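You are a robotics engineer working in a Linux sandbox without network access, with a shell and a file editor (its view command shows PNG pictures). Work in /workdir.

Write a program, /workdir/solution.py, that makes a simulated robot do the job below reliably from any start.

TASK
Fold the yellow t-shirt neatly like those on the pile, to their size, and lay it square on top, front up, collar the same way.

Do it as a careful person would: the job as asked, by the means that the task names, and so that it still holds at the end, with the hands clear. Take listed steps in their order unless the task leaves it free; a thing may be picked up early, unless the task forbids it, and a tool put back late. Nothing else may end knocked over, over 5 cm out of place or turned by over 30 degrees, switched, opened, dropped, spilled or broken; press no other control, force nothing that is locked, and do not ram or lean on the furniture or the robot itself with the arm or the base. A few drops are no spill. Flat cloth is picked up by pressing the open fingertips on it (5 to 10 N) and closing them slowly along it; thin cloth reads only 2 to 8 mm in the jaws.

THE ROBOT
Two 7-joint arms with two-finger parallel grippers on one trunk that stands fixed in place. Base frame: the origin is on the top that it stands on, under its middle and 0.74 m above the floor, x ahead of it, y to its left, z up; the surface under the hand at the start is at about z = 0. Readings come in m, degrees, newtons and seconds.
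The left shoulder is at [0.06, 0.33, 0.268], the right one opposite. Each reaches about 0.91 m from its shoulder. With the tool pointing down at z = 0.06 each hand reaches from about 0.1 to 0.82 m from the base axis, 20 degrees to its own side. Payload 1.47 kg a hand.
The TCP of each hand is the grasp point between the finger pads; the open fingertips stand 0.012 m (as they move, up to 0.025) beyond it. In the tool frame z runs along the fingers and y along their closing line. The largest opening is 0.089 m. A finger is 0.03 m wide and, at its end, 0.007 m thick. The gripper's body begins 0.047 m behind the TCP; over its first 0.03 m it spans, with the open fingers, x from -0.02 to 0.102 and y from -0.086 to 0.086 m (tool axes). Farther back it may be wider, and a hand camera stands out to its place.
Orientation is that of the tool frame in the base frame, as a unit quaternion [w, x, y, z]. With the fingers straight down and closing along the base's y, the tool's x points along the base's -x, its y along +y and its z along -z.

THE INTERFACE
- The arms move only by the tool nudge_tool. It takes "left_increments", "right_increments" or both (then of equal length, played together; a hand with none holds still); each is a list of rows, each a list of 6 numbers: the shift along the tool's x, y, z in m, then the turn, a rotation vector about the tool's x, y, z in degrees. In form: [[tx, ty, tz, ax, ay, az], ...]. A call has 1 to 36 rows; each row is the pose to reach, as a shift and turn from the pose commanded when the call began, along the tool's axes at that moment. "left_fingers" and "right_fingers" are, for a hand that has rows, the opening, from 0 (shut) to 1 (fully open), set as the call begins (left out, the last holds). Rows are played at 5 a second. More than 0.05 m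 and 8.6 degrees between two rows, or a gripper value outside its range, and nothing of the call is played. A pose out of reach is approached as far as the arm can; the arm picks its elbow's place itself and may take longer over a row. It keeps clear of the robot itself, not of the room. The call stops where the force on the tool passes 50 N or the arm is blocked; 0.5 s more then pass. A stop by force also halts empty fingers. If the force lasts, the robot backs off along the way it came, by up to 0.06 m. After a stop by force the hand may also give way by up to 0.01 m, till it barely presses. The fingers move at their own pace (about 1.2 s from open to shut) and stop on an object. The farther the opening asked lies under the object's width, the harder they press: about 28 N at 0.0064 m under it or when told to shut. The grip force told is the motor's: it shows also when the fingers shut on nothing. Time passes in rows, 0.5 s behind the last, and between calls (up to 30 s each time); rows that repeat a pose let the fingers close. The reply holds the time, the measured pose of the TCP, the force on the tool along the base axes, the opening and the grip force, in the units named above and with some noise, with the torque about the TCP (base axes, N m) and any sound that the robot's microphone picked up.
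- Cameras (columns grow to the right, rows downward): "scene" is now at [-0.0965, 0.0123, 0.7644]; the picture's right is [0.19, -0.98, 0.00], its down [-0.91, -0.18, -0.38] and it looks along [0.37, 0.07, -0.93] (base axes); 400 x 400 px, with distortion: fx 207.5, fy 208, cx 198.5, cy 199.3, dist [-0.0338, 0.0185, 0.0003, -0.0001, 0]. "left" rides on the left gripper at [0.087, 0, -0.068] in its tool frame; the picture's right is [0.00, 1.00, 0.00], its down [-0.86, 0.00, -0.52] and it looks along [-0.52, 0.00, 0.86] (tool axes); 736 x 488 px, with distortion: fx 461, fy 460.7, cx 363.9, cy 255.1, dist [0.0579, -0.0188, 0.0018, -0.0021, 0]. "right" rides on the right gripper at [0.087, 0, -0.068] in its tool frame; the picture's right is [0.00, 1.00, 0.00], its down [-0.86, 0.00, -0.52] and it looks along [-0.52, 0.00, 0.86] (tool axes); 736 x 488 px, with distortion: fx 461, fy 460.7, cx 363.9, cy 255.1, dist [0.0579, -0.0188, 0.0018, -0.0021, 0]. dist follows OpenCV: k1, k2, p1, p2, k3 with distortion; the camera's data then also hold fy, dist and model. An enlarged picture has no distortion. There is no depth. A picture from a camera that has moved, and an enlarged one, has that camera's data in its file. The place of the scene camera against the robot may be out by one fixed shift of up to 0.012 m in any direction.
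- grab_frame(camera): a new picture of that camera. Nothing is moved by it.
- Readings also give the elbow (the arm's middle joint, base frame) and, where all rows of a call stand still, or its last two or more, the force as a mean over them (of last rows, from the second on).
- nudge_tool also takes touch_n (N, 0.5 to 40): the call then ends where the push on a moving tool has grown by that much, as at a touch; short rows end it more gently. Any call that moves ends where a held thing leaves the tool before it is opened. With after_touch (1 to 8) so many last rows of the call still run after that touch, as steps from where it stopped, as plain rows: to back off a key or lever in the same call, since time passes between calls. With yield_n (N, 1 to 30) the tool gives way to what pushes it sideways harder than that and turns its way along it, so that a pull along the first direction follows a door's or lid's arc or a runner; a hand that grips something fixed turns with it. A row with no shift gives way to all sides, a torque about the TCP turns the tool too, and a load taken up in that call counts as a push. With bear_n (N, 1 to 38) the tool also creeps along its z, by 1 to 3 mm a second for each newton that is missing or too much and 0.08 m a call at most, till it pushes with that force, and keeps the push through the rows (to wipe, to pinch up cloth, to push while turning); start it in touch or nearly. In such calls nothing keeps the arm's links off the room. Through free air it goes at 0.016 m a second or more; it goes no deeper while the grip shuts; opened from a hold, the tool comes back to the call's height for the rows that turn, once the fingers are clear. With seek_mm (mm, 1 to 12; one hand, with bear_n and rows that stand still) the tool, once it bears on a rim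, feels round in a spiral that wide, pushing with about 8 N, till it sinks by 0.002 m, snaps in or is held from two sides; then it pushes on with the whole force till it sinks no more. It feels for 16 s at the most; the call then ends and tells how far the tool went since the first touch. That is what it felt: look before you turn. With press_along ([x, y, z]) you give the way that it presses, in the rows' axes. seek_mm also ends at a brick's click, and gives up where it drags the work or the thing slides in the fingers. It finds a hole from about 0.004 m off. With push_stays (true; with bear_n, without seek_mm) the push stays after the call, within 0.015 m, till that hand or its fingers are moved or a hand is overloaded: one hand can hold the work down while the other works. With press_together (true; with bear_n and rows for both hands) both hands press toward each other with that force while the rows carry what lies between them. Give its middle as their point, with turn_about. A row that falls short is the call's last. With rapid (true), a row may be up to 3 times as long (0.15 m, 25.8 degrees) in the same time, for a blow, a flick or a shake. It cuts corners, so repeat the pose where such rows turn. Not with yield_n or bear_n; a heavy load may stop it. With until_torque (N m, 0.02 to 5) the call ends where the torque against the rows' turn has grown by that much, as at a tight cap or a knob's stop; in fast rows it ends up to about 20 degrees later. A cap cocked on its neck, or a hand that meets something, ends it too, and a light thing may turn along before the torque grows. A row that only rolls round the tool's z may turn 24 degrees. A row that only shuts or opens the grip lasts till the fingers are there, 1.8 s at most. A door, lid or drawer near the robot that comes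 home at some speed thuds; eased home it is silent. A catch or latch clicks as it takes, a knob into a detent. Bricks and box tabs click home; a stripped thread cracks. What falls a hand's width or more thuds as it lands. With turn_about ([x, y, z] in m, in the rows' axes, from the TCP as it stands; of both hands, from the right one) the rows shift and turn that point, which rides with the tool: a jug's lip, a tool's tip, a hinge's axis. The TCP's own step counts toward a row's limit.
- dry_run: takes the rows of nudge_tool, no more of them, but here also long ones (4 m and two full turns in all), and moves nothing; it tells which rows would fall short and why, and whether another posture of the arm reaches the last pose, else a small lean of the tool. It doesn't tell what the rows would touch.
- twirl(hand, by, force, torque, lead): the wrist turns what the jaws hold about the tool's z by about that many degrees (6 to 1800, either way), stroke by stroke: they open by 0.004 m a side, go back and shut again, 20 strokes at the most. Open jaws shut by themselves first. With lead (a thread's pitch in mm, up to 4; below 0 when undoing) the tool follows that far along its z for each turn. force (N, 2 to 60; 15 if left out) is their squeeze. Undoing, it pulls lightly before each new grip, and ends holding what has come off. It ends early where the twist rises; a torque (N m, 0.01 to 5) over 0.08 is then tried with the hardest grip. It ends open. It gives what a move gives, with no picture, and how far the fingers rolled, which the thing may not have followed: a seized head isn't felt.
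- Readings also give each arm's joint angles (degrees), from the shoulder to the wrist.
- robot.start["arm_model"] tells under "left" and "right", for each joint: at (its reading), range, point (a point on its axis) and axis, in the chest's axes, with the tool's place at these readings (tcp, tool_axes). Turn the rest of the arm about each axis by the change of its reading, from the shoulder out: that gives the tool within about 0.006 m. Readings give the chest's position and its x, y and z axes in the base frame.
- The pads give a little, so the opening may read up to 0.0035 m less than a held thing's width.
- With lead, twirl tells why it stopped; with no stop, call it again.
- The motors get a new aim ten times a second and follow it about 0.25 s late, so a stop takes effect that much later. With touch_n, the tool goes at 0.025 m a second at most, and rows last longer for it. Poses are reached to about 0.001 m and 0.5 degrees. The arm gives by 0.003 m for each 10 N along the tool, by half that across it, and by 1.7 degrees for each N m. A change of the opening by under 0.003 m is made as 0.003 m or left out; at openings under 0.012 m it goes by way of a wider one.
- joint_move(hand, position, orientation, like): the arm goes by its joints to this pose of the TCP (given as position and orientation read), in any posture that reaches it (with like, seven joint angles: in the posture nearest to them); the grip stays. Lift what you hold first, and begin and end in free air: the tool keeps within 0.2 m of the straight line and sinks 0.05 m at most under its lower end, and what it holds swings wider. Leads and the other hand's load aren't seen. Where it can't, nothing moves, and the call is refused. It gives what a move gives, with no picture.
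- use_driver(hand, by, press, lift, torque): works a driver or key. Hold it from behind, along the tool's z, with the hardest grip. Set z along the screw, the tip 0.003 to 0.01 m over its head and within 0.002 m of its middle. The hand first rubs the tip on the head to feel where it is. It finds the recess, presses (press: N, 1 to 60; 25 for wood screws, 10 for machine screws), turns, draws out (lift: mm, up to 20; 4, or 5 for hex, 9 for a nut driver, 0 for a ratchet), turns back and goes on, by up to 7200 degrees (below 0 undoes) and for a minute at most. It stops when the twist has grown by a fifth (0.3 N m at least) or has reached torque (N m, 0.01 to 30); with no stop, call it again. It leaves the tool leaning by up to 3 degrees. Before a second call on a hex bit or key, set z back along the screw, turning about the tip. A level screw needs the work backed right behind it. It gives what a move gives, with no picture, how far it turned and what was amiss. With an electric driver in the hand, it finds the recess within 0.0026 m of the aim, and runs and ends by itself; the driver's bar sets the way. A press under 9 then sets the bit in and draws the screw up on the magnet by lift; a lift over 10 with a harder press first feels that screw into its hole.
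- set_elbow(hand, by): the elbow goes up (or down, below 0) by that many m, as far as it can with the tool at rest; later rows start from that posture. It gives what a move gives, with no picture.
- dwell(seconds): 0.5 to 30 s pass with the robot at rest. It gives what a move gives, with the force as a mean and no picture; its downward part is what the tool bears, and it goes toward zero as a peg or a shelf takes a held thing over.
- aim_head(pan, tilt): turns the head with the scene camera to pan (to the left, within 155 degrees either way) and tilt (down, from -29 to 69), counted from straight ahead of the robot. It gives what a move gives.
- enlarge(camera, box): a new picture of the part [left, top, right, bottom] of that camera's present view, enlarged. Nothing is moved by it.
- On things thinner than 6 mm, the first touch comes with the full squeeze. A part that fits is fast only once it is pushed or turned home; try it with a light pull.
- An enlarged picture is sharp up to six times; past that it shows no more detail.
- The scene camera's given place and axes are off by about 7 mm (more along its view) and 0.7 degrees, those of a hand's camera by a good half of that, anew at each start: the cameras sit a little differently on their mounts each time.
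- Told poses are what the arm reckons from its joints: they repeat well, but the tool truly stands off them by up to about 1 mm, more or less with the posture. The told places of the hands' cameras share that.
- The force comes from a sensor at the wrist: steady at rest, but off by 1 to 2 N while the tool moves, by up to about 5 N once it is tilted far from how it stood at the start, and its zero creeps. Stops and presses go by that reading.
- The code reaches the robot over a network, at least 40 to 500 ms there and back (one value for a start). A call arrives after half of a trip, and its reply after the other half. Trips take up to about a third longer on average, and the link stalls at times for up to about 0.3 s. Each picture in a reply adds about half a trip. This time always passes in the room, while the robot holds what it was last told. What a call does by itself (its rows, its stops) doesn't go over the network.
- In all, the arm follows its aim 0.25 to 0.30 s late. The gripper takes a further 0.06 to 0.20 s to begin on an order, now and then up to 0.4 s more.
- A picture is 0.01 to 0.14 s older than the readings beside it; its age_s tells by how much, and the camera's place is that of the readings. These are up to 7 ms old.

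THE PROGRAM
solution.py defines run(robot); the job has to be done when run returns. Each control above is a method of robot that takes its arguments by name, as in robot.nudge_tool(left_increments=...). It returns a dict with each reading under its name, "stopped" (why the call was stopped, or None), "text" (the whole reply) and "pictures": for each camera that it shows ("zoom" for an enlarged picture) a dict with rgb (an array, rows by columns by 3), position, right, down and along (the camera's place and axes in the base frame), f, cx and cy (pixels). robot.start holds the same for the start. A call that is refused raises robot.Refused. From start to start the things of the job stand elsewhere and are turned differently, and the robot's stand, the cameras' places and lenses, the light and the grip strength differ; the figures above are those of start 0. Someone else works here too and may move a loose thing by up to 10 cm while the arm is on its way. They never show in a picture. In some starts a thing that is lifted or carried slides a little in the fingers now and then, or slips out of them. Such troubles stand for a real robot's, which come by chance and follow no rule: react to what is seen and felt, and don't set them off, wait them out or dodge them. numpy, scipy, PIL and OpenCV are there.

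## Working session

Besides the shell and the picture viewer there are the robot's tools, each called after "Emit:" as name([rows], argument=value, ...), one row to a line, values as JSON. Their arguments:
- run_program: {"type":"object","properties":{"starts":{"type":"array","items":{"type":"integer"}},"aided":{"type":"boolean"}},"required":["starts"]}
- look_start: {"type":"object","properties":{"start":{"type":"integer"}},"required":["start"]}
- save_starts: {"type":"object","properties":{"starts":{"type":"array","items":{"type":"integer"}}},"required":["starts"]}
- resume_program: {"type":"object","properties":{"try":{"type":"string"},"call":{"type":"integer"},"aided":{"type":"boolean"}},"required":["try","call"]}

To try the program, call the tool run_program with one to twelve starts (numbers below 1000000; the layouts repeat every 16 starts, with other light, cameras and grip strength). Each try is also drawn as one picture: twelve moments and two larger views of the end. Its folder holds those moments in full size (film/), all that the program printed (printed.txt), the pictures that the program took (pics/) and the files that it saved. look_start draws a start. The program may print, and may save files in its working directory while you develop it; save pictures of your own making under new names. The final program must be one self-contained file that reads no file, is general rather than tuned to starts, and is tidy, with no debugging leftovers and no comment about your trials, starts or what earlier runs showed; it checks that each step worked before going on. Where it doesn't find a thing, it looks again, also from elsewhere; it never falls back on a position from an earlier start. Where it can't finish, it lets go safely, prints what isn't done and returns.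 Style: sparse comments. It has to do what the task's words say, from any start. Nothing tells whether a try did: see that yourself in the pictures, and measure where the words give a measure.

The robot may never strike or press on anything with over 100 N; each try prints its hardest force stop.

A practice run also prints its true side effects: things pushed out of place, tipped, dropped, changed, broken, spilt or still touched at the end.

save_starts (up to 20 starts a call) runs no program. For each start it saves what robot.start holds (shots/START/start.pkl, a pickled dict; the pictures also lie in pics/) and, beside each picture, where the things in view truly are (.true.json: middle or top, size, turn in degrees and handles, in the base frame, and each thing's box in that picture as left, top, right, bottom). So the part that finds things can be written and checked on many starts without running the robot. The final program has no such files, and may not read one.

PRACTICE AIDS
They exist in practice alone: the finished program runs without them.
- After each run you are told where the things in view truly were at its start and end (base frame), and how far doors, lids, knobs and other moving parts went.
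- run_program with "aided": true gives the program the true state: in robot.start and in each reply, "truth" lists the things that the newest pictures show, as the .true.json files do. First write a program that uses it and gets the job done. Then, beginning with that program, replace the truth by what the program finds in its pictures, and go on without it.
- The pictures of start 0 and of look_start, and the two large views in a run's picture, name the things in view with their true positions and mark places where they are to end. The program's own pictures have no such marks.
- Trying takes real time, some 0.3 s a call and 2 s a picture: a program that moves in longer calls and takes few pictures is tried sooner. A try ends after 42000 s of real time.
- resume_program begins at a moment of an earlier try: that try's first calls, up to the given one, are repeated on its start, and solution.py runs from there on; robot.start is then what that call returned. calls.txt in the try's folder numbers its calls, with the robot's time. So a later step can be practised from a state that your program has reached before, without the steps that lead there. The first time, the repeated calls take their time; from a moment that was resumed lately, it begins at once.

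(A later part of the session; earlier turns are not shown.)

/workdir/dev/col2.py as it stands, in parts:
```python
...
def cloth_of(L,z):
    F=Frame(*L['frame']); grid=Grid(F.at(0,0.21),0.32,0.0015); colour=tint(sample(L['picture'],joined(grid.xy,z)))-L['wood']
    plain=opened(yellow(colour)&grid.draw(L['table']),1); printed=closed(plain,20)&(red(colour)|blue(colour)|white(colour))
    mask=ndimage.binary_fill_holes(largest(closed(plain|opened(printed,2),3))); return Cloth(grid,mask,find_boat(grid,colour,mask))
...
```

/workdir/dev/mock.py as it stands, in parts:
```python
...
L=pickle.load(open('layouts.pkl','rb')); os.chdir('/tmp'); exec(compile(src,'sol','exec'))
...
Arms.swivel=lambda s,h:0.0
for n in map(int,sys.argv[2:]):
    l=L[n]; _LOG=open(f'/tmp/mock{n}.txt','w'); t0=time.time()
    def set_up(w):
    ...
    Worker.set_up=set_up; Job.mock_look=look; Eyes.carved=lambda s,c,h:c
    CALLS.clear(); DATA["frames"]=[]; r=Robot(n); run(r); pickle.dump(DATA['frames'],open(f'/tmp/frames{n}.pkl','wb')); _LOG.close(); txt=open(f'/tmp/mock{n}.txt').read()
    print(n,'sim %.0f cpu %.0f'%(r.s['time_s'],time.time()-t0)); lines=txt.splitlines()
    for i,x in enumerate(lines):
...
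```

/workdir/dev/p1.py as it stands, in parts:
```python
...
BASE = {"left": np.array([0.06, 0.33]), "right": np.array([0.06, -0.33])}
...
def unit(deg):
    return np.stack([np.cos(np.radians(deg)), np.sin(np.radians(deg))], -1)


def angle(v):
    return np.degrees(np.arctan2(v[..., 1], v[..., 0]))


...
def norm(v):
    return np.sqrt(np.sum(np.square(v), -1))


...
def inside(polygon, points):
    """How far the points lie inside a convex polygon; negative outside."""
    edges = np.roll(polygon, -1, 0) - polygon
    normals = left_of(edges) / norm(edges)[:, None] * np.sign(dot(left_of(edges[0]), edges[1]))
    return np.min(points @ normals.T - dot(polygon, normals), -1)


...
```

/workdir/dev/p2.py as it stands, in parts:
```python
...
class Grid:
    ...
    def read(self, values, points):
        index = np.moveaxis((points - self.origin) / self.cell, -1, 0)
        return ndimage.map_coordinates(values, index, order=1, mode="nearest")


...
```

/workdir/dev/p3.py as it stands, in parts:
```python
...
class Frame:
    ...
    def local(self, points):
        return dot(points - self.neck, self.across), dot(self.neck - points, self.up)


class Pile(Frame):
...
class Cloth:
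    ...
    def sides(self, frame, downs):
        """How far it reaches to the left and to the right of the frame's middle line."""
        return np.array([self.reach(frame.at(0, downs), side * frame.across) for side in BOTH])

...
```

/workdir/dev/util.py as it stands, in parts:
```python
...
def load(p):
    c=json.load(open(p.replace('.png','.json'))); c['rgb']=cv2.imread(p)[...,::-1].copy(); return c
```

View /tmp/m.png

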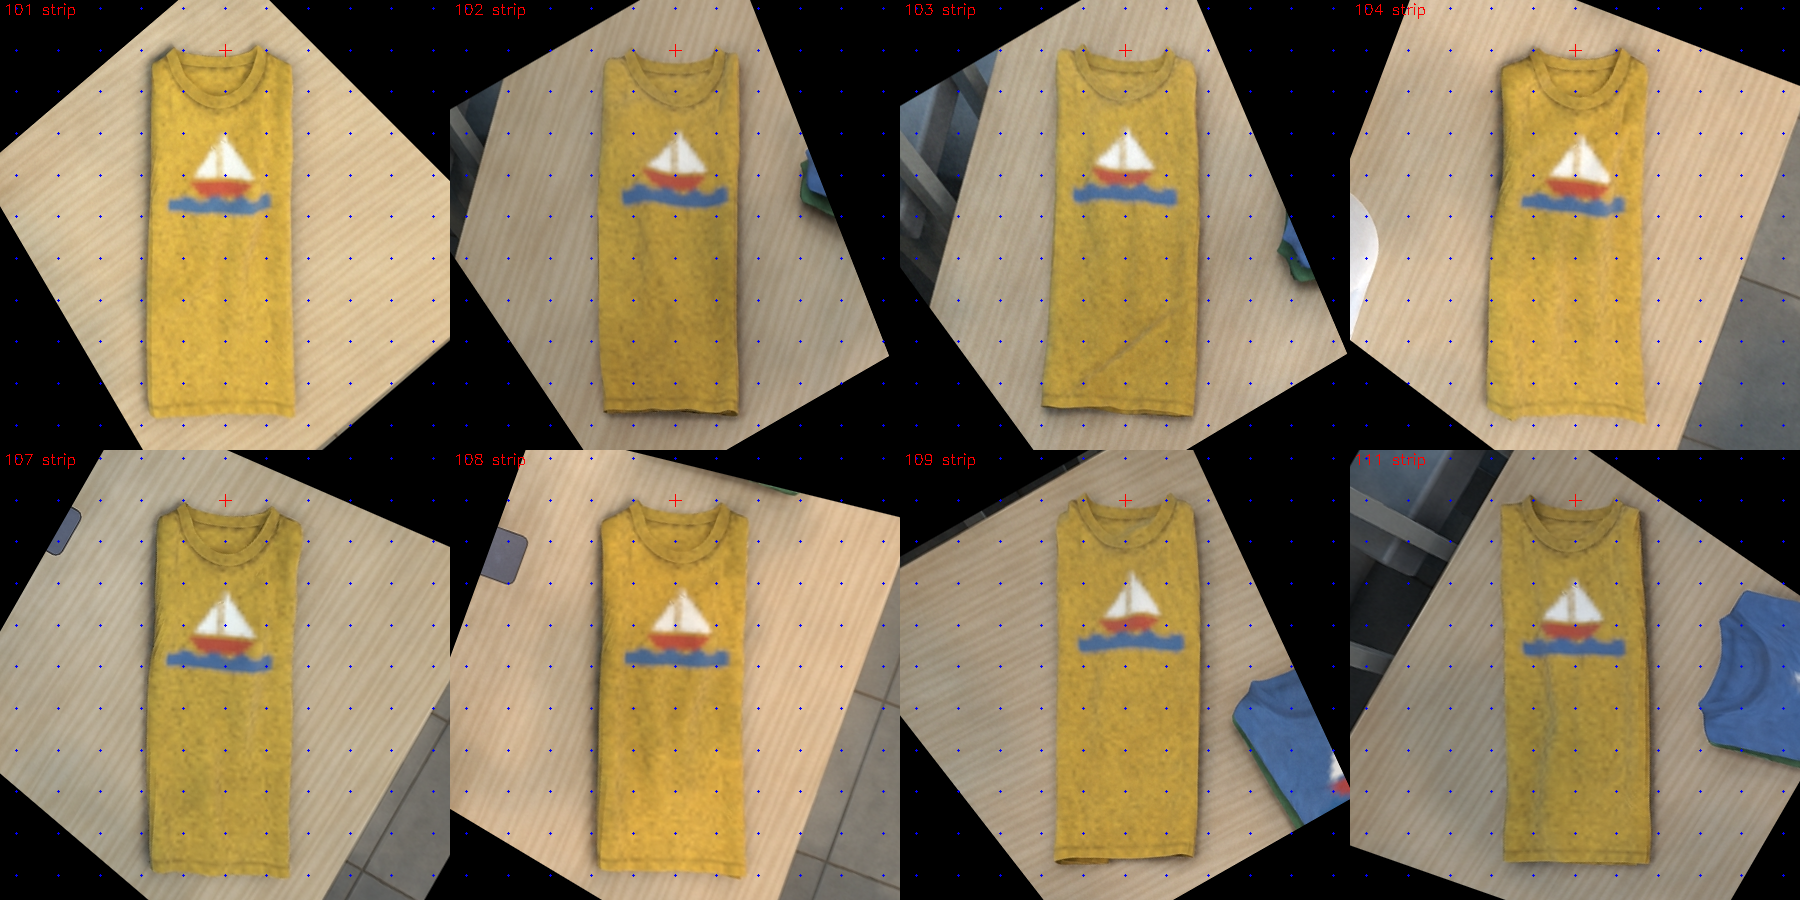

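View /tmp/m2.png

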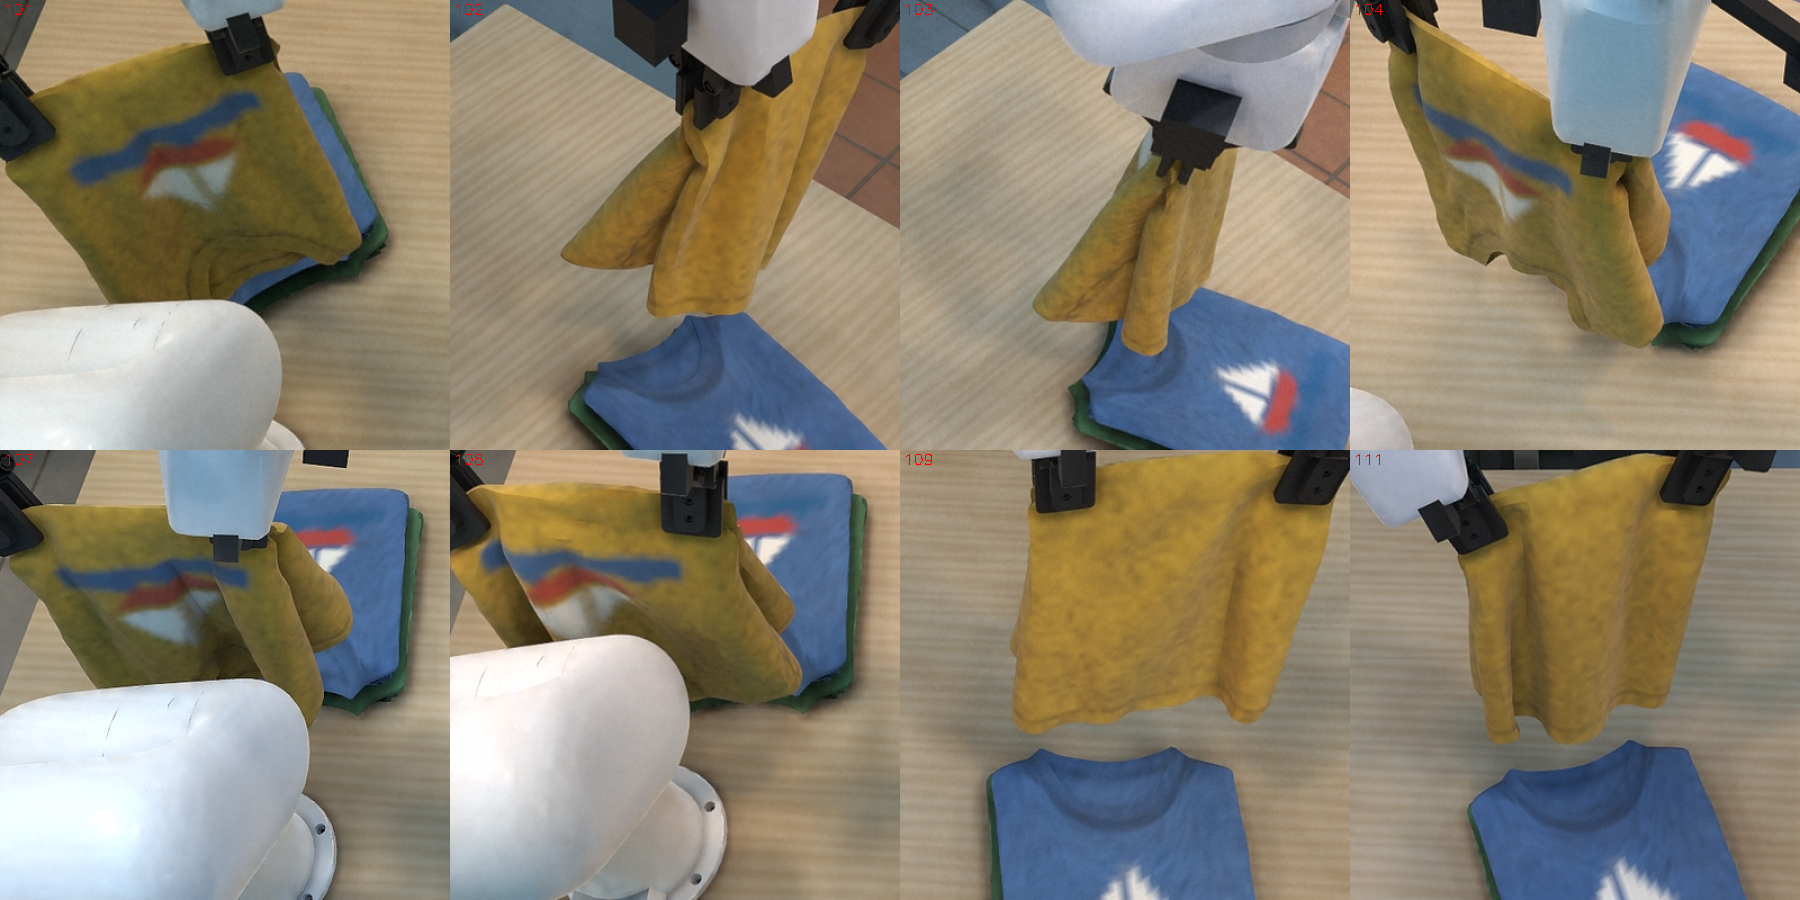

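```bash
cd /workdir/dev; nproc; python3 - <<'EOF'
s=open('mock.py').read()
s=s.replace("for n in map(int,sys.argv[2:]):\n    l=L[n]; _LOG=open(f'/tmp/mock{n}.txt','w')","""import copy
def perturbed(seed):
    r=np.random.default_rng(seed); l=copy.deepcopy(L[seed%16]); shift=r.uniform(-0.04,0.04,2)
    l['table']=l['table']+shift; l['p']+=r.uniform(-20,20); c0=np.array(l['Y']['centre'][:2])
    while True:
        pile=np.array(l['pile'])+shift+r.uniform(-0.04,0.04,2); c=c0+shift+r.uniform(-0.04,0.04,2)
        P=Pile(pile+0.1145*unit(l['p']),l['p'],0.189,0.229)
        if norm(pile-c)>0.23 and inside(l['table'],P.corners).min()>0.02 and min(norm(P.corners-b).min() for b in (*BASE.values(),0))>0.09 and c[0]>0.19 and pile[0]>0.21: break
        shift=r.uniform(-0.04,0.04,2); l['table']=L[seed%16]['table']+shift
    a,b=(np.array(p[:2]) for p in l['Y']['own_corners'][2:]); e=unit(angle(b-a)+r.uniform(-25,25))
    l['pile']=pile; l['Y']['centre']=[*c,0]; l['Y']['own_corners']=[0,0,c-0.1*e,c+0.1*e]
    return l
for seed in map(int,sys.argv[2:]):
    n=seed%16; l=perturbed(seed); _LOG=open(f'/tmp/mock{seed}.txt','w')""")
s=s.replace("txt=open(f'/tmp/mock{n}.txt')","txt=open(f'/tmp/mock{seed}.txt')").replace("print(n,'sim","print(seed,n,l['pile'],int(l['p']),'sim").replace("f'/tmp/frames{n}.pkl'","f'/tmp/frames{seed}.pkl'")
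open('mock2.py','w').write(s)
EOF
(python3 mock2.py e11.py $(seq 32 47) > /tmp/a.txt 2>&1 & python3 mock2.py e11.py $(seq 48 63) > /tmp/b.txt 2>&1; wait); cat /tmp/a.txt /tmp/b.txt | python3 -c "
import sys,re
for l in sys.stdin:
    if 'PLAN' in l: print(' ',re.search(r'cost (\S+)',l)[1]+'/'+re.search(r'crowd (\S+)',l)[1],end='')
    elif 'FAULTS' in l: print('\n   ',l.strip()[:200],end='')
    elif ' sim ' in l: print('\n'+l.strip()[:40],end='')
    elif 'WORST' in l: print(' ',l.strip(),end='')
    elif 'LEANS' not in l and 'lies folded' not in l: print('\n',l.strip()[:200],end='')
"
```

```text
2
Still running in the background as job /tmp/bash_jobs.1000/943fec310735 (pid 8118).
```

```bash
cat /tmp/bash_jobs.1000/943fec310735/stdout /tmp/bash_jobs.1000/943fec310735/stderr; cd /workdir; grep -h "PLAN" runs/018_*/log.txt | awk '{print $3}' | paste - - - - - 
```

```text
2

32 0 [ 0.229 -0.146] -4 sim 132 cpu 31  0.241/0.004  0.333/0.004  0.280/0.003  0.286/0.004  0.263/0.000  WORST lean 39 right 50
33 1 [0.262 0.297] 182 sim 134 cpu 24  0.057/0.000  0.803/0.009  0.782/0.000  0.773/0.000  0.769/0.000
    FAULTS [0.    0.031 0.    0.    0.    0.005 0.    0.    0.   ] {'l': [0.13, 0.36, 0.26, 92.32, -63.29, -10.72], 'r': [0.14, 0.22, 0.26, -83.96, -9.55, 6.56]} #48 {} rows=23 t=117.4 real=55  WORST lean 41 left 53
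34 2 [0.371 0.324] 153 sim 130 cpu 22  0.006/0.000  0.247/0.004  0.222/0.000  0.222/0.000  0.228/0.000  WORST lean 20 right 48
35 3 [0.365 0.191] -139 sim 137 cpu 22  0.030/0.000  0.325/0.005  0.242/0.019  0.217/0.015  0.152/0.000  WORST lean 34 left 53
36 4 [0.28  0.318] -161 sim 139 cpu 37  0.050/0.000  0.775/0.014  0.721/0.000  0.708/0.001  0.688/0.000
    FAULTS [0.    0.031 0.    0.    0.    0.    0.    0.    0.   ] {'l': [0.14, 0.34, 0.26, 108.75, -60.67, -27.37], 'r': [0.18, 0.21, 0.26, -71.25, -2.25, 6.63]} #53 {} rows=24 t=122.1 real=135  WORST lean 41 left 58
37 5 [0.358 0.363] -168 sim 130 cpu 46  0.004/0.000  0.313/0.005  0.289/0.001  0.288/0.000  0.284/0.000  WORST lean 19 left 51
38 6 [ 0.422 -0.374] 39 sim 129 cpu 69  0.076/0.005  0.094/0.006  0.077/0.000  0.060/0.001  0.061/0.000  WORST lean 31 left 20
39 7 [ 0.362 -0.318] 48 sim 130 cpu 39  0.026/0.003  0.318/0.059  0.198/0.000  0.252/0.001  0.180/0.000  WORST lean 27 left 20
40 8 [0.318 0.151] 165 sim 133 cpu 29  0.002/0.000  0.300/0.005  0.259/0.006  0.238/0.003  0.225/0.000  WORST lean 34 left 27
41 9 [0.295 0.178] 153 sim 133 cpu 35  0.034/0.000  0.483/0.006  0.437/0.003  0.412/0.005  0.392/0.000
    FAULTS [0.    0.    0.    0.    0.037 0.    0.    0.    0.   ] {'l': [0.39, -0.01, 0.31, 42.01, -14.44, -14.37], 'r': [0.29, -0.1, 0.31, 42.46, -2.55, 18.02]} #44 {} rows=8 t=109.4 real=353  WORST lean 36 right 49
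42 10 [0.312 0.227] -146 sim 138 cpu 38  0.014/0.000  0.605/0.017  0.503/0.007  0.504/0.004  0.439/0.000  WORST lean 47 left 53
43 11 [0.34  0.296] -197 sim 133 cpu 56  0.016/0.000  0.454/0.005  0.393/0.005  0.374/0.000  0.367/0.000  WORST lean 19 right 55
44 12 [0.288 0.231] -181 sim 146 cpu 28
    FAULTS [0.    0.    0.    0.    0.    0.    0.022 0.    0.   ] {'l': [0.39, 0.04, 0.28, -180.0, 0.0, 0.0], 'r': [0.42, -0.33, 0.24, -175.43, 0.12, 3.41]} #1 {} rows=2 t=1.1 real=448  0.123/0.004  1.121/0.008
    FAULTS [0.    0.    0.    0.001 0.017 0.    0.    0.    0.008] {'l': [0.41, -0.23, 0.16, -80.0, -6.64, -6.71], 'r': [0.17, -0.27, 0.16, -80.0, -27.24, -12.51]} #30 {} rows=4 t=63.0 real=469  1.118/0.043  0.805/0.037  0.554/0.000
    FAULTS [0.    0.009 0.    0.    0.    0.    0.    0.    0.   ] {'l': [0.16, 0.3, 0.26, 95.3, -39.0, -13.02], 'r': [0.16, 0.17, 0.26, 88.41, 0.82, 26.51]} #58 {} rows=17 t=128.2 real=475  WORST lean 37 left 63
45 13 [ 0.292 -0.155] 10 sim 130 cpu 31  0.310/0.002  0.253/0.014  0.185/0.004  0.189/0.003  0.165/0.000  WORST lean 34 left 5
46 14 [0.315 0.08 ] -166 sim 140 cpu 32  0.010/0.000  0.326/0.025
    FAULTS [0.037 0.    0.    0.    0.    0.    0.    0.    0.   ] {'l': [0.52, -0.44, 0.02, -80.0, 29.23, -50.72], 'r': [0.28, -0.48, 0.02, -80.0, -0.2, 0.06]} #25 {} rows=7 t=61.9 real=526  0.157/0.004  0.116/0.005  0.091/0.000  WORST lean 59 left 28
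47 15 [0.252 0.01 ] 14 sim 130 cpu 30  0.182/0.000  0.196/0.009  0.192/0.002  0.140/0.004  0.119/0.000  WORST lean 28 left 5
48 0 [ 0.226 -0.138] 0 sim 136 cpu 29  0.208/0.018  0.352/0.006  0.273/0.005  0.302/0.004  0.248/0.000  WORST lean 35 right 53
49 1 [0.285 0.304] 161 sim 134 cpu 24  0.061/0.002  0.714/0.004  0.658/0.005  0.651/0.000  0.651/0.000
    FAULTS [0.    0.    0.    0.    0.    0.027 0.    0.    0.   ] {'l': [0.19, 0.41, 0.26, 71.62, -27.83, -10.7], 'r': [0.14, 0.28, 0.26, 74.27, -53.65, 34.72]} #44 {} rows=12 t=114.2 real=53  WORST lean 55 right 50
50 2 [0.363 0.295] 165 sim 128 cpu 20  0.013/0.000  0.285/0.005  0.265/0.001  0.258/0.000  0.256/0.000  WORST lean 13 left 51
51 3 [0.355 0.234] -166 sim 130 cpu 27  0.004/0.000  0.265/0.005  0.243/0.006  0.235/0.000  0.228/0.000  WORST lean 27 left 50
52 4 [0.283 0.322] -176 sim 132 cpu 40  0.011/0.000  0.658/0.003  0.638/0.000  0.628/0.000  0.622/0.000
    FAULTS [0.    0.009 0.    0.    0.    0.004 0.    0.    0.   ] {'l': [0.15, 0.38, 0.26, 93.78, -38.01, -10.13], 'r': [0.16, 0.24, 0.26, -85.88, -12.91, 6.57]} #49 {} rows=16 t=115.1 real=139  WORST lean 35 left 54
53 5 [0.321 0.351] -157 sim 134 cpu 42  0.054/0.000  0.503/0.005  0.466/0.000  0.461/0.000  0.448/0.000  WORST lean 31 left 53
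54 6 [ 0.396 -0.421] 14 sim 130 cpu 74  0.017/0.001  0.104/0.005  0.079/0.000  0.071/0.000  0.080/0.000  WORST lean 38 left 47
55 7 [ 0.382 -0.298] 51 sim 133 cpu 41  0.041/0.004  0.274/0.018  0.152/0.000  0.243/0.000  0.154/0.000  WORST lean 30 left 21
56 8 [0.371 0.085] 167 sim 130 cpu 39  0.016/0.000  0.287/0.013  0.128/0.006  0.116/0.000  0.031/0.000  WORST lean 39 left 28
57 9 [0.235 0.118] 181 sim 141 cpu 33  0.125/0.000  0.596/0.012  0.541/0.006  0.484/0.004  0.418/0.000  WORST lean 45 left 31
58 10 [0.254 0.325] -171 sim 143 cpu 38  0.069/0.000  1.037/0.014  0.946/0.002  0.896/0.000  0.895/0.000
    FAULTS [0.    0.035 0.    0.    0.    0.01  0.    0.    0.   ] {'l': [0.12, 0.37, 0.26, 98.72, -64.19, -29.18], 'r': [0.14, 0.24, 0.26, 98.74, -21.54, 16.11]} #57 {} rows=12 t=123.9 real=407  WORST lean 66 left 63
59 11 [0.298 0.327] -193 sim 138 cpu 54  0.031/0.000  0.660/0.008  0.601/0.002  0.580/0.001  0.583/0.000
    FAULTS [0.001 0.    0.    0.    0.    0.019 0.    0.    0.   ] {'l': [0.19, 0.42, 0.26, 76.6, -23.21, -13.95], 'r': [0.16, 0.29, 0.26, 80.25, -45.43, 25.37]} #52 {} rows=12 t=118.6 real=461  WORST lean 42 right 58
60 12 [0.306 0.268] -195 sim 142 cpu 30
    FAULTS [0.    0.    0.    0.    0.    0.    0.022 0.    0.   ] {'l': [0.39, 0.04, 0.28, -180.0, 0.0, 0.0], 'r': [0.42, -0.33, 0.24, -175.43, 0.12, 3.41]} #1 {} rows=2 t=1.1 real=461  0.094/0.002  0.958/0.017
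    FAULTS [0.   0.   0.   0.   0.01 0.   0.   0.   0.  ] {'l': [0.45, -0.35, 0.05, -80.0, 7.59, -16.08], 'r': [0.21, -0.39, 0.05, -80.0, -12.99, 0.93]} #30 {} rows=4 t=65.0 real=483  0.853/0.006  0.679/0.002  0.517/0.000  WORST lean 29 left 33
61 13 [ 0.268 -0.142] 6 sim 137 cpu 31  0.324/0.001
    FAULTS [0.    0.    0.    0.    0.    0.014 0.    0.    0.001] {'l': [0.34, 0.18, 0.27, -18.73, -6.02, -3.47], 'r': [0.14, 0.25, 0.27, -21.19, -28.74, 40.96]} #10 {} rows=32 t=30.0 real=495  0.286/0.018  0.210/0.003  0.215/0.004  0.182/0.000  WORST lean 34 right 31
62 14 [0.265 0.114] -145 sim 141 cpu 34  0.008/0.001  0.369/0.022  0.333/0.004  0.276/0.004  0.250/0.000  WORST lean 45 left 27
63 15 [ 0.269 -0.033] 3 sim 127 cpu 24  0.141/0.000  0.214/0.003  0.147/0.003  0.153/0.004  0.109/0.000
    FAULTS [0.    0.    0.    0.    0.007 0.    0.    0.    0.   ] {'l': [0.16, 0.03, 0.07, 93.51, 1.29, -19.03], 'r': [0.17, -0.11, 0.07, 92.26, -10.51, 14.07]} #40 {} rows=2 t=110.4 real=580  WORST lean 26 right 210.019	0.478	0.452	0.435	0.425
0.106	0.096	0.067	0.062	0.072
0.056	0.278	0.176	0.225	0.166
0.010	0.401	0.257	0.212	0.152
0.069	0.805	0.679	0.600	0.454
0.030	0.688	0.622	0.566	0.563
0.064	0.999	0.933	0.758	0.660
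0.290	0.282	0.224	0.225	0.205
0.009	0.416	0.300	0.232	0.196
0.188	0.265	0.181	0.203	0.168
0.225	0.410	0.355	0.356	0.334
0.016	0.579	0.531	0.532	0.532
```

```bash
cd /workdir; python3 dev/rect.py 017 "52,59,48,61:cuffs,hem" -w 450 -o /tmp/a.png; python3 dev/rect.py 018 "107,109,112,110:cuffs,hem" -w 450 -o /tmp/b.png; python3 -c "
import cv2,numpy as np; cv2.imwrite('/tmp/m.png',np.vstack([cv2.imread('/tmp/a.png'),cv2.imread('/tmp/b.png')]))"
```

```text
(no output)
```

View /tmp/m.png

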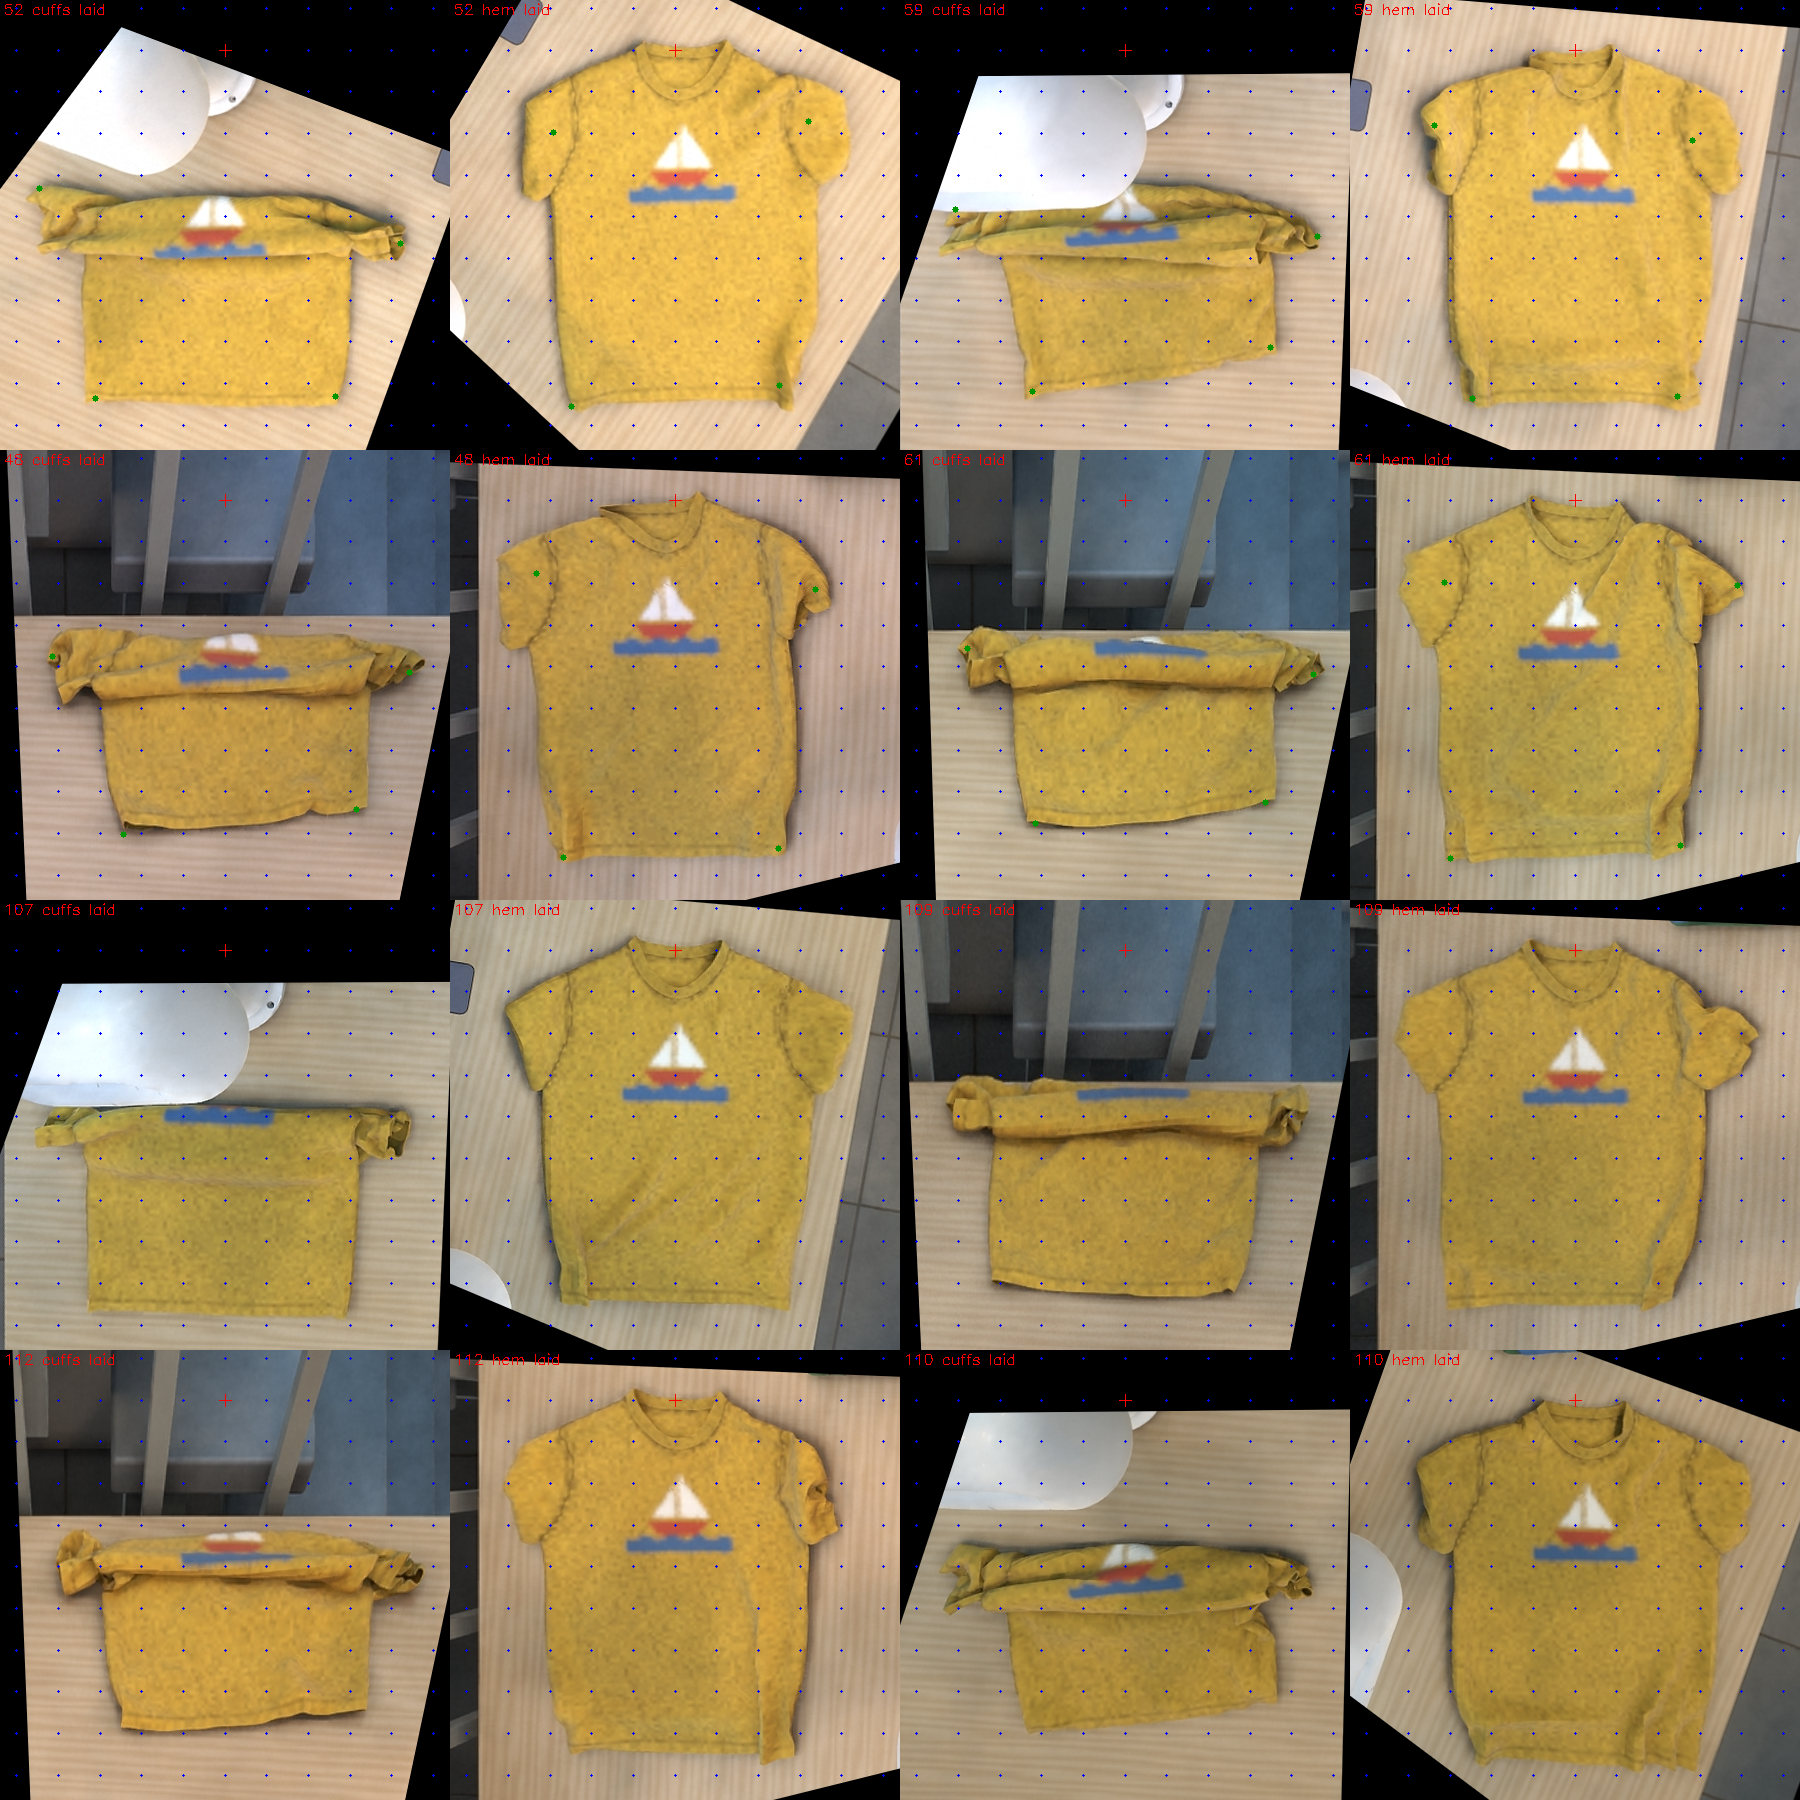

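```bash
cd /workdir/dev; ls old old/*/ | head -60; grep -n "tauten" old/*/*.py old/*.py e[0-9].py 2>/dev/null | cut -c1-170 | head -30; grep -h "TAUT" ../runs/018_*/log.txt | paste - - ; grep -h TAUT ../runs/013_*/log.txt | head -20
```

```text
old:
e10
e12
e13
e7
e8
e9
final_e13.py
ghost.py
mock.py
p1.py
p3.py
p4.py
sol013.py

old/e10/:
dbg.py
p1.py
p2.py
p3.py
p4.py
p5.py
pk.py

old/e12/:
e11.py
p1.py
p2.py
p3.py
p4.py
p5.py
p6.py
photo.py
pk.py

old/e13/:
e13.py
p1.py
p2.py
p3.py
p4.py
p5.py
p6.py
pk.py

old/e7/:
dbg.py
e7.py
ghost.py
mock.py
p1.py
p2.py
p3.py
p4.py

old/e8/:
dbg.py
e8.py
p1.py
p2.py
old/e10/dbg.py:93:_tauten = Worker.tauten
old/e10/dbg.py:94:def tauten(self, most, step):
old/e10/dbg.py:96:    b = _tauten(self, most, step)
old/e10/dbg.py:99:Worker.tauten = tauten
old/e10/p4.py:141:    def tauten(self, most, step):
old/e10/p5.py:61:        width = self.tauten(0.52 - plan.line[4], 0.045)
old/e10/p5.py:118:        self.carry(plan.lines(self.tauten(0.04, 0.003), TUCK_PATH), step=0.02)
old/e12/p4.py:141:    def tauten(self, most, step):
old/e12/p5.py:64:        width = self.tauten(0.52 - plan.line[4], 0.045)
old/e12/p5.py:121:        self.carry(plan.lines(self.tauten(0.04, 0.003), TUCK_PATH), step=0.02)
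old/e13/p4.py:141:    def tauten(self, most, step):
old/e13/p5.py:65:        width = self.tauten(0.52 - plan.line[4], 0.045)
old/e13/p5.py:124:        self.carry(plan.lines(self.tauten(0.04, 0.003), TUCK_PATH), step=0.02)
old/e8/dbg.py:81:_tauten = Worker.tauten
old/e8/dbg.py:82:def tauten(self, force, most, step):
old/e8/dbg.py:84:    b = _tauten(self, force, most, step)
old/e8/dbg.py:88:Worker.tauten = tauten
old/e8/p4.py:141:    def tauten(self, force, most, step):
old/e8/p5.py:59:        width = self.tauten(2.5, 0.52 - plan.line[4], 0.045)
old/e8/p5.py:88:        width = self.tauten(HEM_PULL, 0.05, 0.004) - 0.004 if HEM_PULL else plan.line[4]
old/e8/p5.py:117:        width = self.tauten(TUCK_PULL, 0.04, 0.003)
old/e9/dbg.py:93:_tauten = Worker.tauten
old/e9/dbg.py:94:def tauten(self, most, step):
old/e9/dbg.py:96:    b = _tauten(self, most, step)
old/e9/dbg.py:99:Worker.tauten = tauten
old/e9/p4.py:141:    def tauten(self, most, step):
old/e9/p5.py:59:        width = self.tauten(0.52 - plan.line[4], 0.045)
old/e9/p5.py:116:        self.carry(plan.lines(self.tauten(0.04, 0.003), TUCK_PATH), step=0.02)
old/final_e13.py:918:    def tauten(self, most, step):
old/final_e13.py:1012:        width = self.tauten(0.52 - plan.line[4], 0.045)
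TAUT from 0.210 to 0.414 pull 2.0	TAUT from 0.360 to 0.386 pull 2.3
TAUT from 0.218 to 0.396 pull 0.8	TAUT from 0.366 to 0.389 pull 1.6
TAUT from 0.215 to 0.394 pull 2.2	TAUT from 0.370 to 0.393 pull 2.1
TAUT from 0.217 to 0.421 pull 1.9	TAUT from 0.366 to 0.390 pull 2.1
TAUT from 0.215 to 0.402 pull 0.8	TAUT from 0.369 to 0.393 pull 1.6
TAUT from 0.214 to 0.401 pull 0.5	TAUT from 0.367 to 0.394 pull 2.0
TAUT from 0.217 to 0.400 pull 0.7	TAUT from 0.368 to 0.394 pull 2.5
TAUT from 0.215 to 0.409 pull 1.9	TAUT from 0.366 to 0.385 pull 2.2
TAUT from 0.203 to 0.384 pull 1.8	TAUT from 0.368 to 0.393 pull 2.1
TAUT from 0.213 to 0.392 pull 0.8	TAUT from 0.358 to 0.378 pull 2.0
TAUT from 0.217 to 0.394 pull 2.5	TAUT from 0.364 to 0.389 pull 2.4
TAUT from 0.215 to 0.433 pull 2.2	TAUT from 0.365 to 0.389 pull 2.0
```

```bash
cd /workdir; cat > dev/pk2.py <<'EOF'
import sys,pickle,glob,numpy as np
exec(open('/workdir/dev/col2.py').read().split("rows=[]")[0])
for d in sorted(glob.glob('/workdir/runs/'+sys.argv[1]+'_*')):
    D=pickle.load(open(d+'/data.pkl','rb'))
    try: E=[l for l in D['looks'] if l['tag']=='end'][0]
    except IndexError: continue
    P=Pile(*E['pile']); s=''
    for z in (0.06,0.066):
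        c=cloth_of(dict(E,frame=(P.neck,P.heading)),z); a,dn=P.local(c.outline); sd=np.median(c.sides(P,np.linspace(0.05,0.19,8)),1); w=np.array([a.max(),-a.min()])
        s+=' | '+' '.join('%4.0f'%v for v in 1000*np.r_[sd-P.width/2,w-P.width/2,w-sd,dn.min(),dn.max()-P.length])
    print(d[-12:],s)
EOF
python3 dev/pk2.py '01[678]'
```

```text
/016_start33  |   -3    6   -1    6    2    0  -11   12 |   -1    2    1    3    2    1  -12    8
/016_start34  |  -11    3   -1    5   11    2   -6   11 |   -8   -0    2    1    9    1   -7    7
/016_start40  |    7    1   20    8   13    7  -12    8 |    8   -2   21    4   13    7  -13    5
/016_start41  |    3    4    8   10    6    6  -10    9 |    3    1    9    7    6    6  -11    5
/016_start42  |   -0   -1   12    3   12    5  -13   12 |   -1   -3   13    1   14    5  -15    7
/016_start43  |   -2   10   14   16   16    6  -11   12 |   -0    5   15   12   16    6  -14    7
/016_start44  |   -2    6    0   19    2   13  -11   13 |   -1    3    2   15    2   12  -13    8
/016_start46  |    5    4   12   14    8   10  -11   11 |    4    3   11   14    7   11  -12    7
/016_start54  |    2   14    5   22    3    8   -3   10 |    7    8    9   16    3    9   -0   10
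/016_start55  |    6    9   21   11   14    2   -4   10 |   10    2   25    5   14    3   -4    8
/016_start63  |    4   -5   14   -1   10    4    1    7 |    4   -6   15   -3   11    3    5    8
/016_start70  |   -7    8    2   10    9    1    3    7 |   -2    2    6    4    8    2    5    8
/017_start48  |    2    2    9    4    7    3    0   14 |    2    0    9    3    7    3    5   16
/017_start51  |  -10    2   -7    7    4    5  -16   16 |  -12    1   -7    6    5    4  -19   11
/017_start52  |   -1    1   13    4   14    3   -7   14 |   -0   -3   15    1   15    4  -10    9
/017_start53  |   -2    0   -1    4    2    4  -15   16 |   -2   -3   -1    3    2    6  -19   10
/017_start56  |   -2    3   10    6   13    3  -11    7 |   -1   -1   12    3   13    3  -13    4
/017_start59  |   -9    3   -3    8    6    5  -10   14 |   -8   -1   -1    4    7    6  -13    9
/017_start60  |   -8    9    3   15   11    6  -11   10 |   -7    6    5   12   12    6  -12    5
/017_start61  |   -4   -3   -0   -1    4    2    4    6 |   -3   -5    1   -4    5    1    7    7
/017_start62  |    1    5    4    9    2    4  -13   12 |   -0    5    3    9    3    4  -15    8
/017_start71  |   21    7   30    9    9    2   -4   11 |   25    1   34    4    9    3   -4    9
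/017_start79  |    2    4   12   12   10    8    4   13 |    3    2   13    9   10    8    8   14
/017_start86  |   -5   13   -2   18    3    5    4    9 |   -1    7    2   12    2    5    6   10
018_start101  |   -4    0   -4    9    1    8  -14    8 |   -4   -2   -3    7    1    9  -18    3
018_start102  |   -4   -9    6   -7    9    2    0   11 |    0  -15   10  -13   10    3    3   11
018_start103  |    6   -4   23    1   17    4   -2    8 |   10   -9   27   -5   17    4   -2    6
018_start104  |    3   -2   15    7   12    9  -11    5 |    5   -5   17    4   12    9  -12    2
018_start105  |   -7    3   -4   10    3    7  -10    7 |   -6   -1   -4    7    2    8  -12    4
018_start107  |    0   -0    7    4    7    5  -10    7 |    2   -4    8    1    6    5  -12    2
018_start108  |    1    1   14   14   13   13   -5    7 |    1   -2   15   11   14   13   -6    2
018_start109  |   -6    5   -2    8    3    2   -2   14 |   -5    4   -2    6    2    2    2   16
018_start110  |    1    5   11    7   10    2   -9    3 |   -1    4   10    7   11    3  -11   -1
018_start111  |   -0    2    4    3    5    1    1   13 |   -1    0    5    1    6    1    4   15
018_start112  |   -5    3    4    5    9    1    2   13 |   -4    1    4    3    8    2    5   14
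018_start114  |    5   -2   18    0   13    2  -12    8 |    7   -6   20   -4   14    3  -14    4
```

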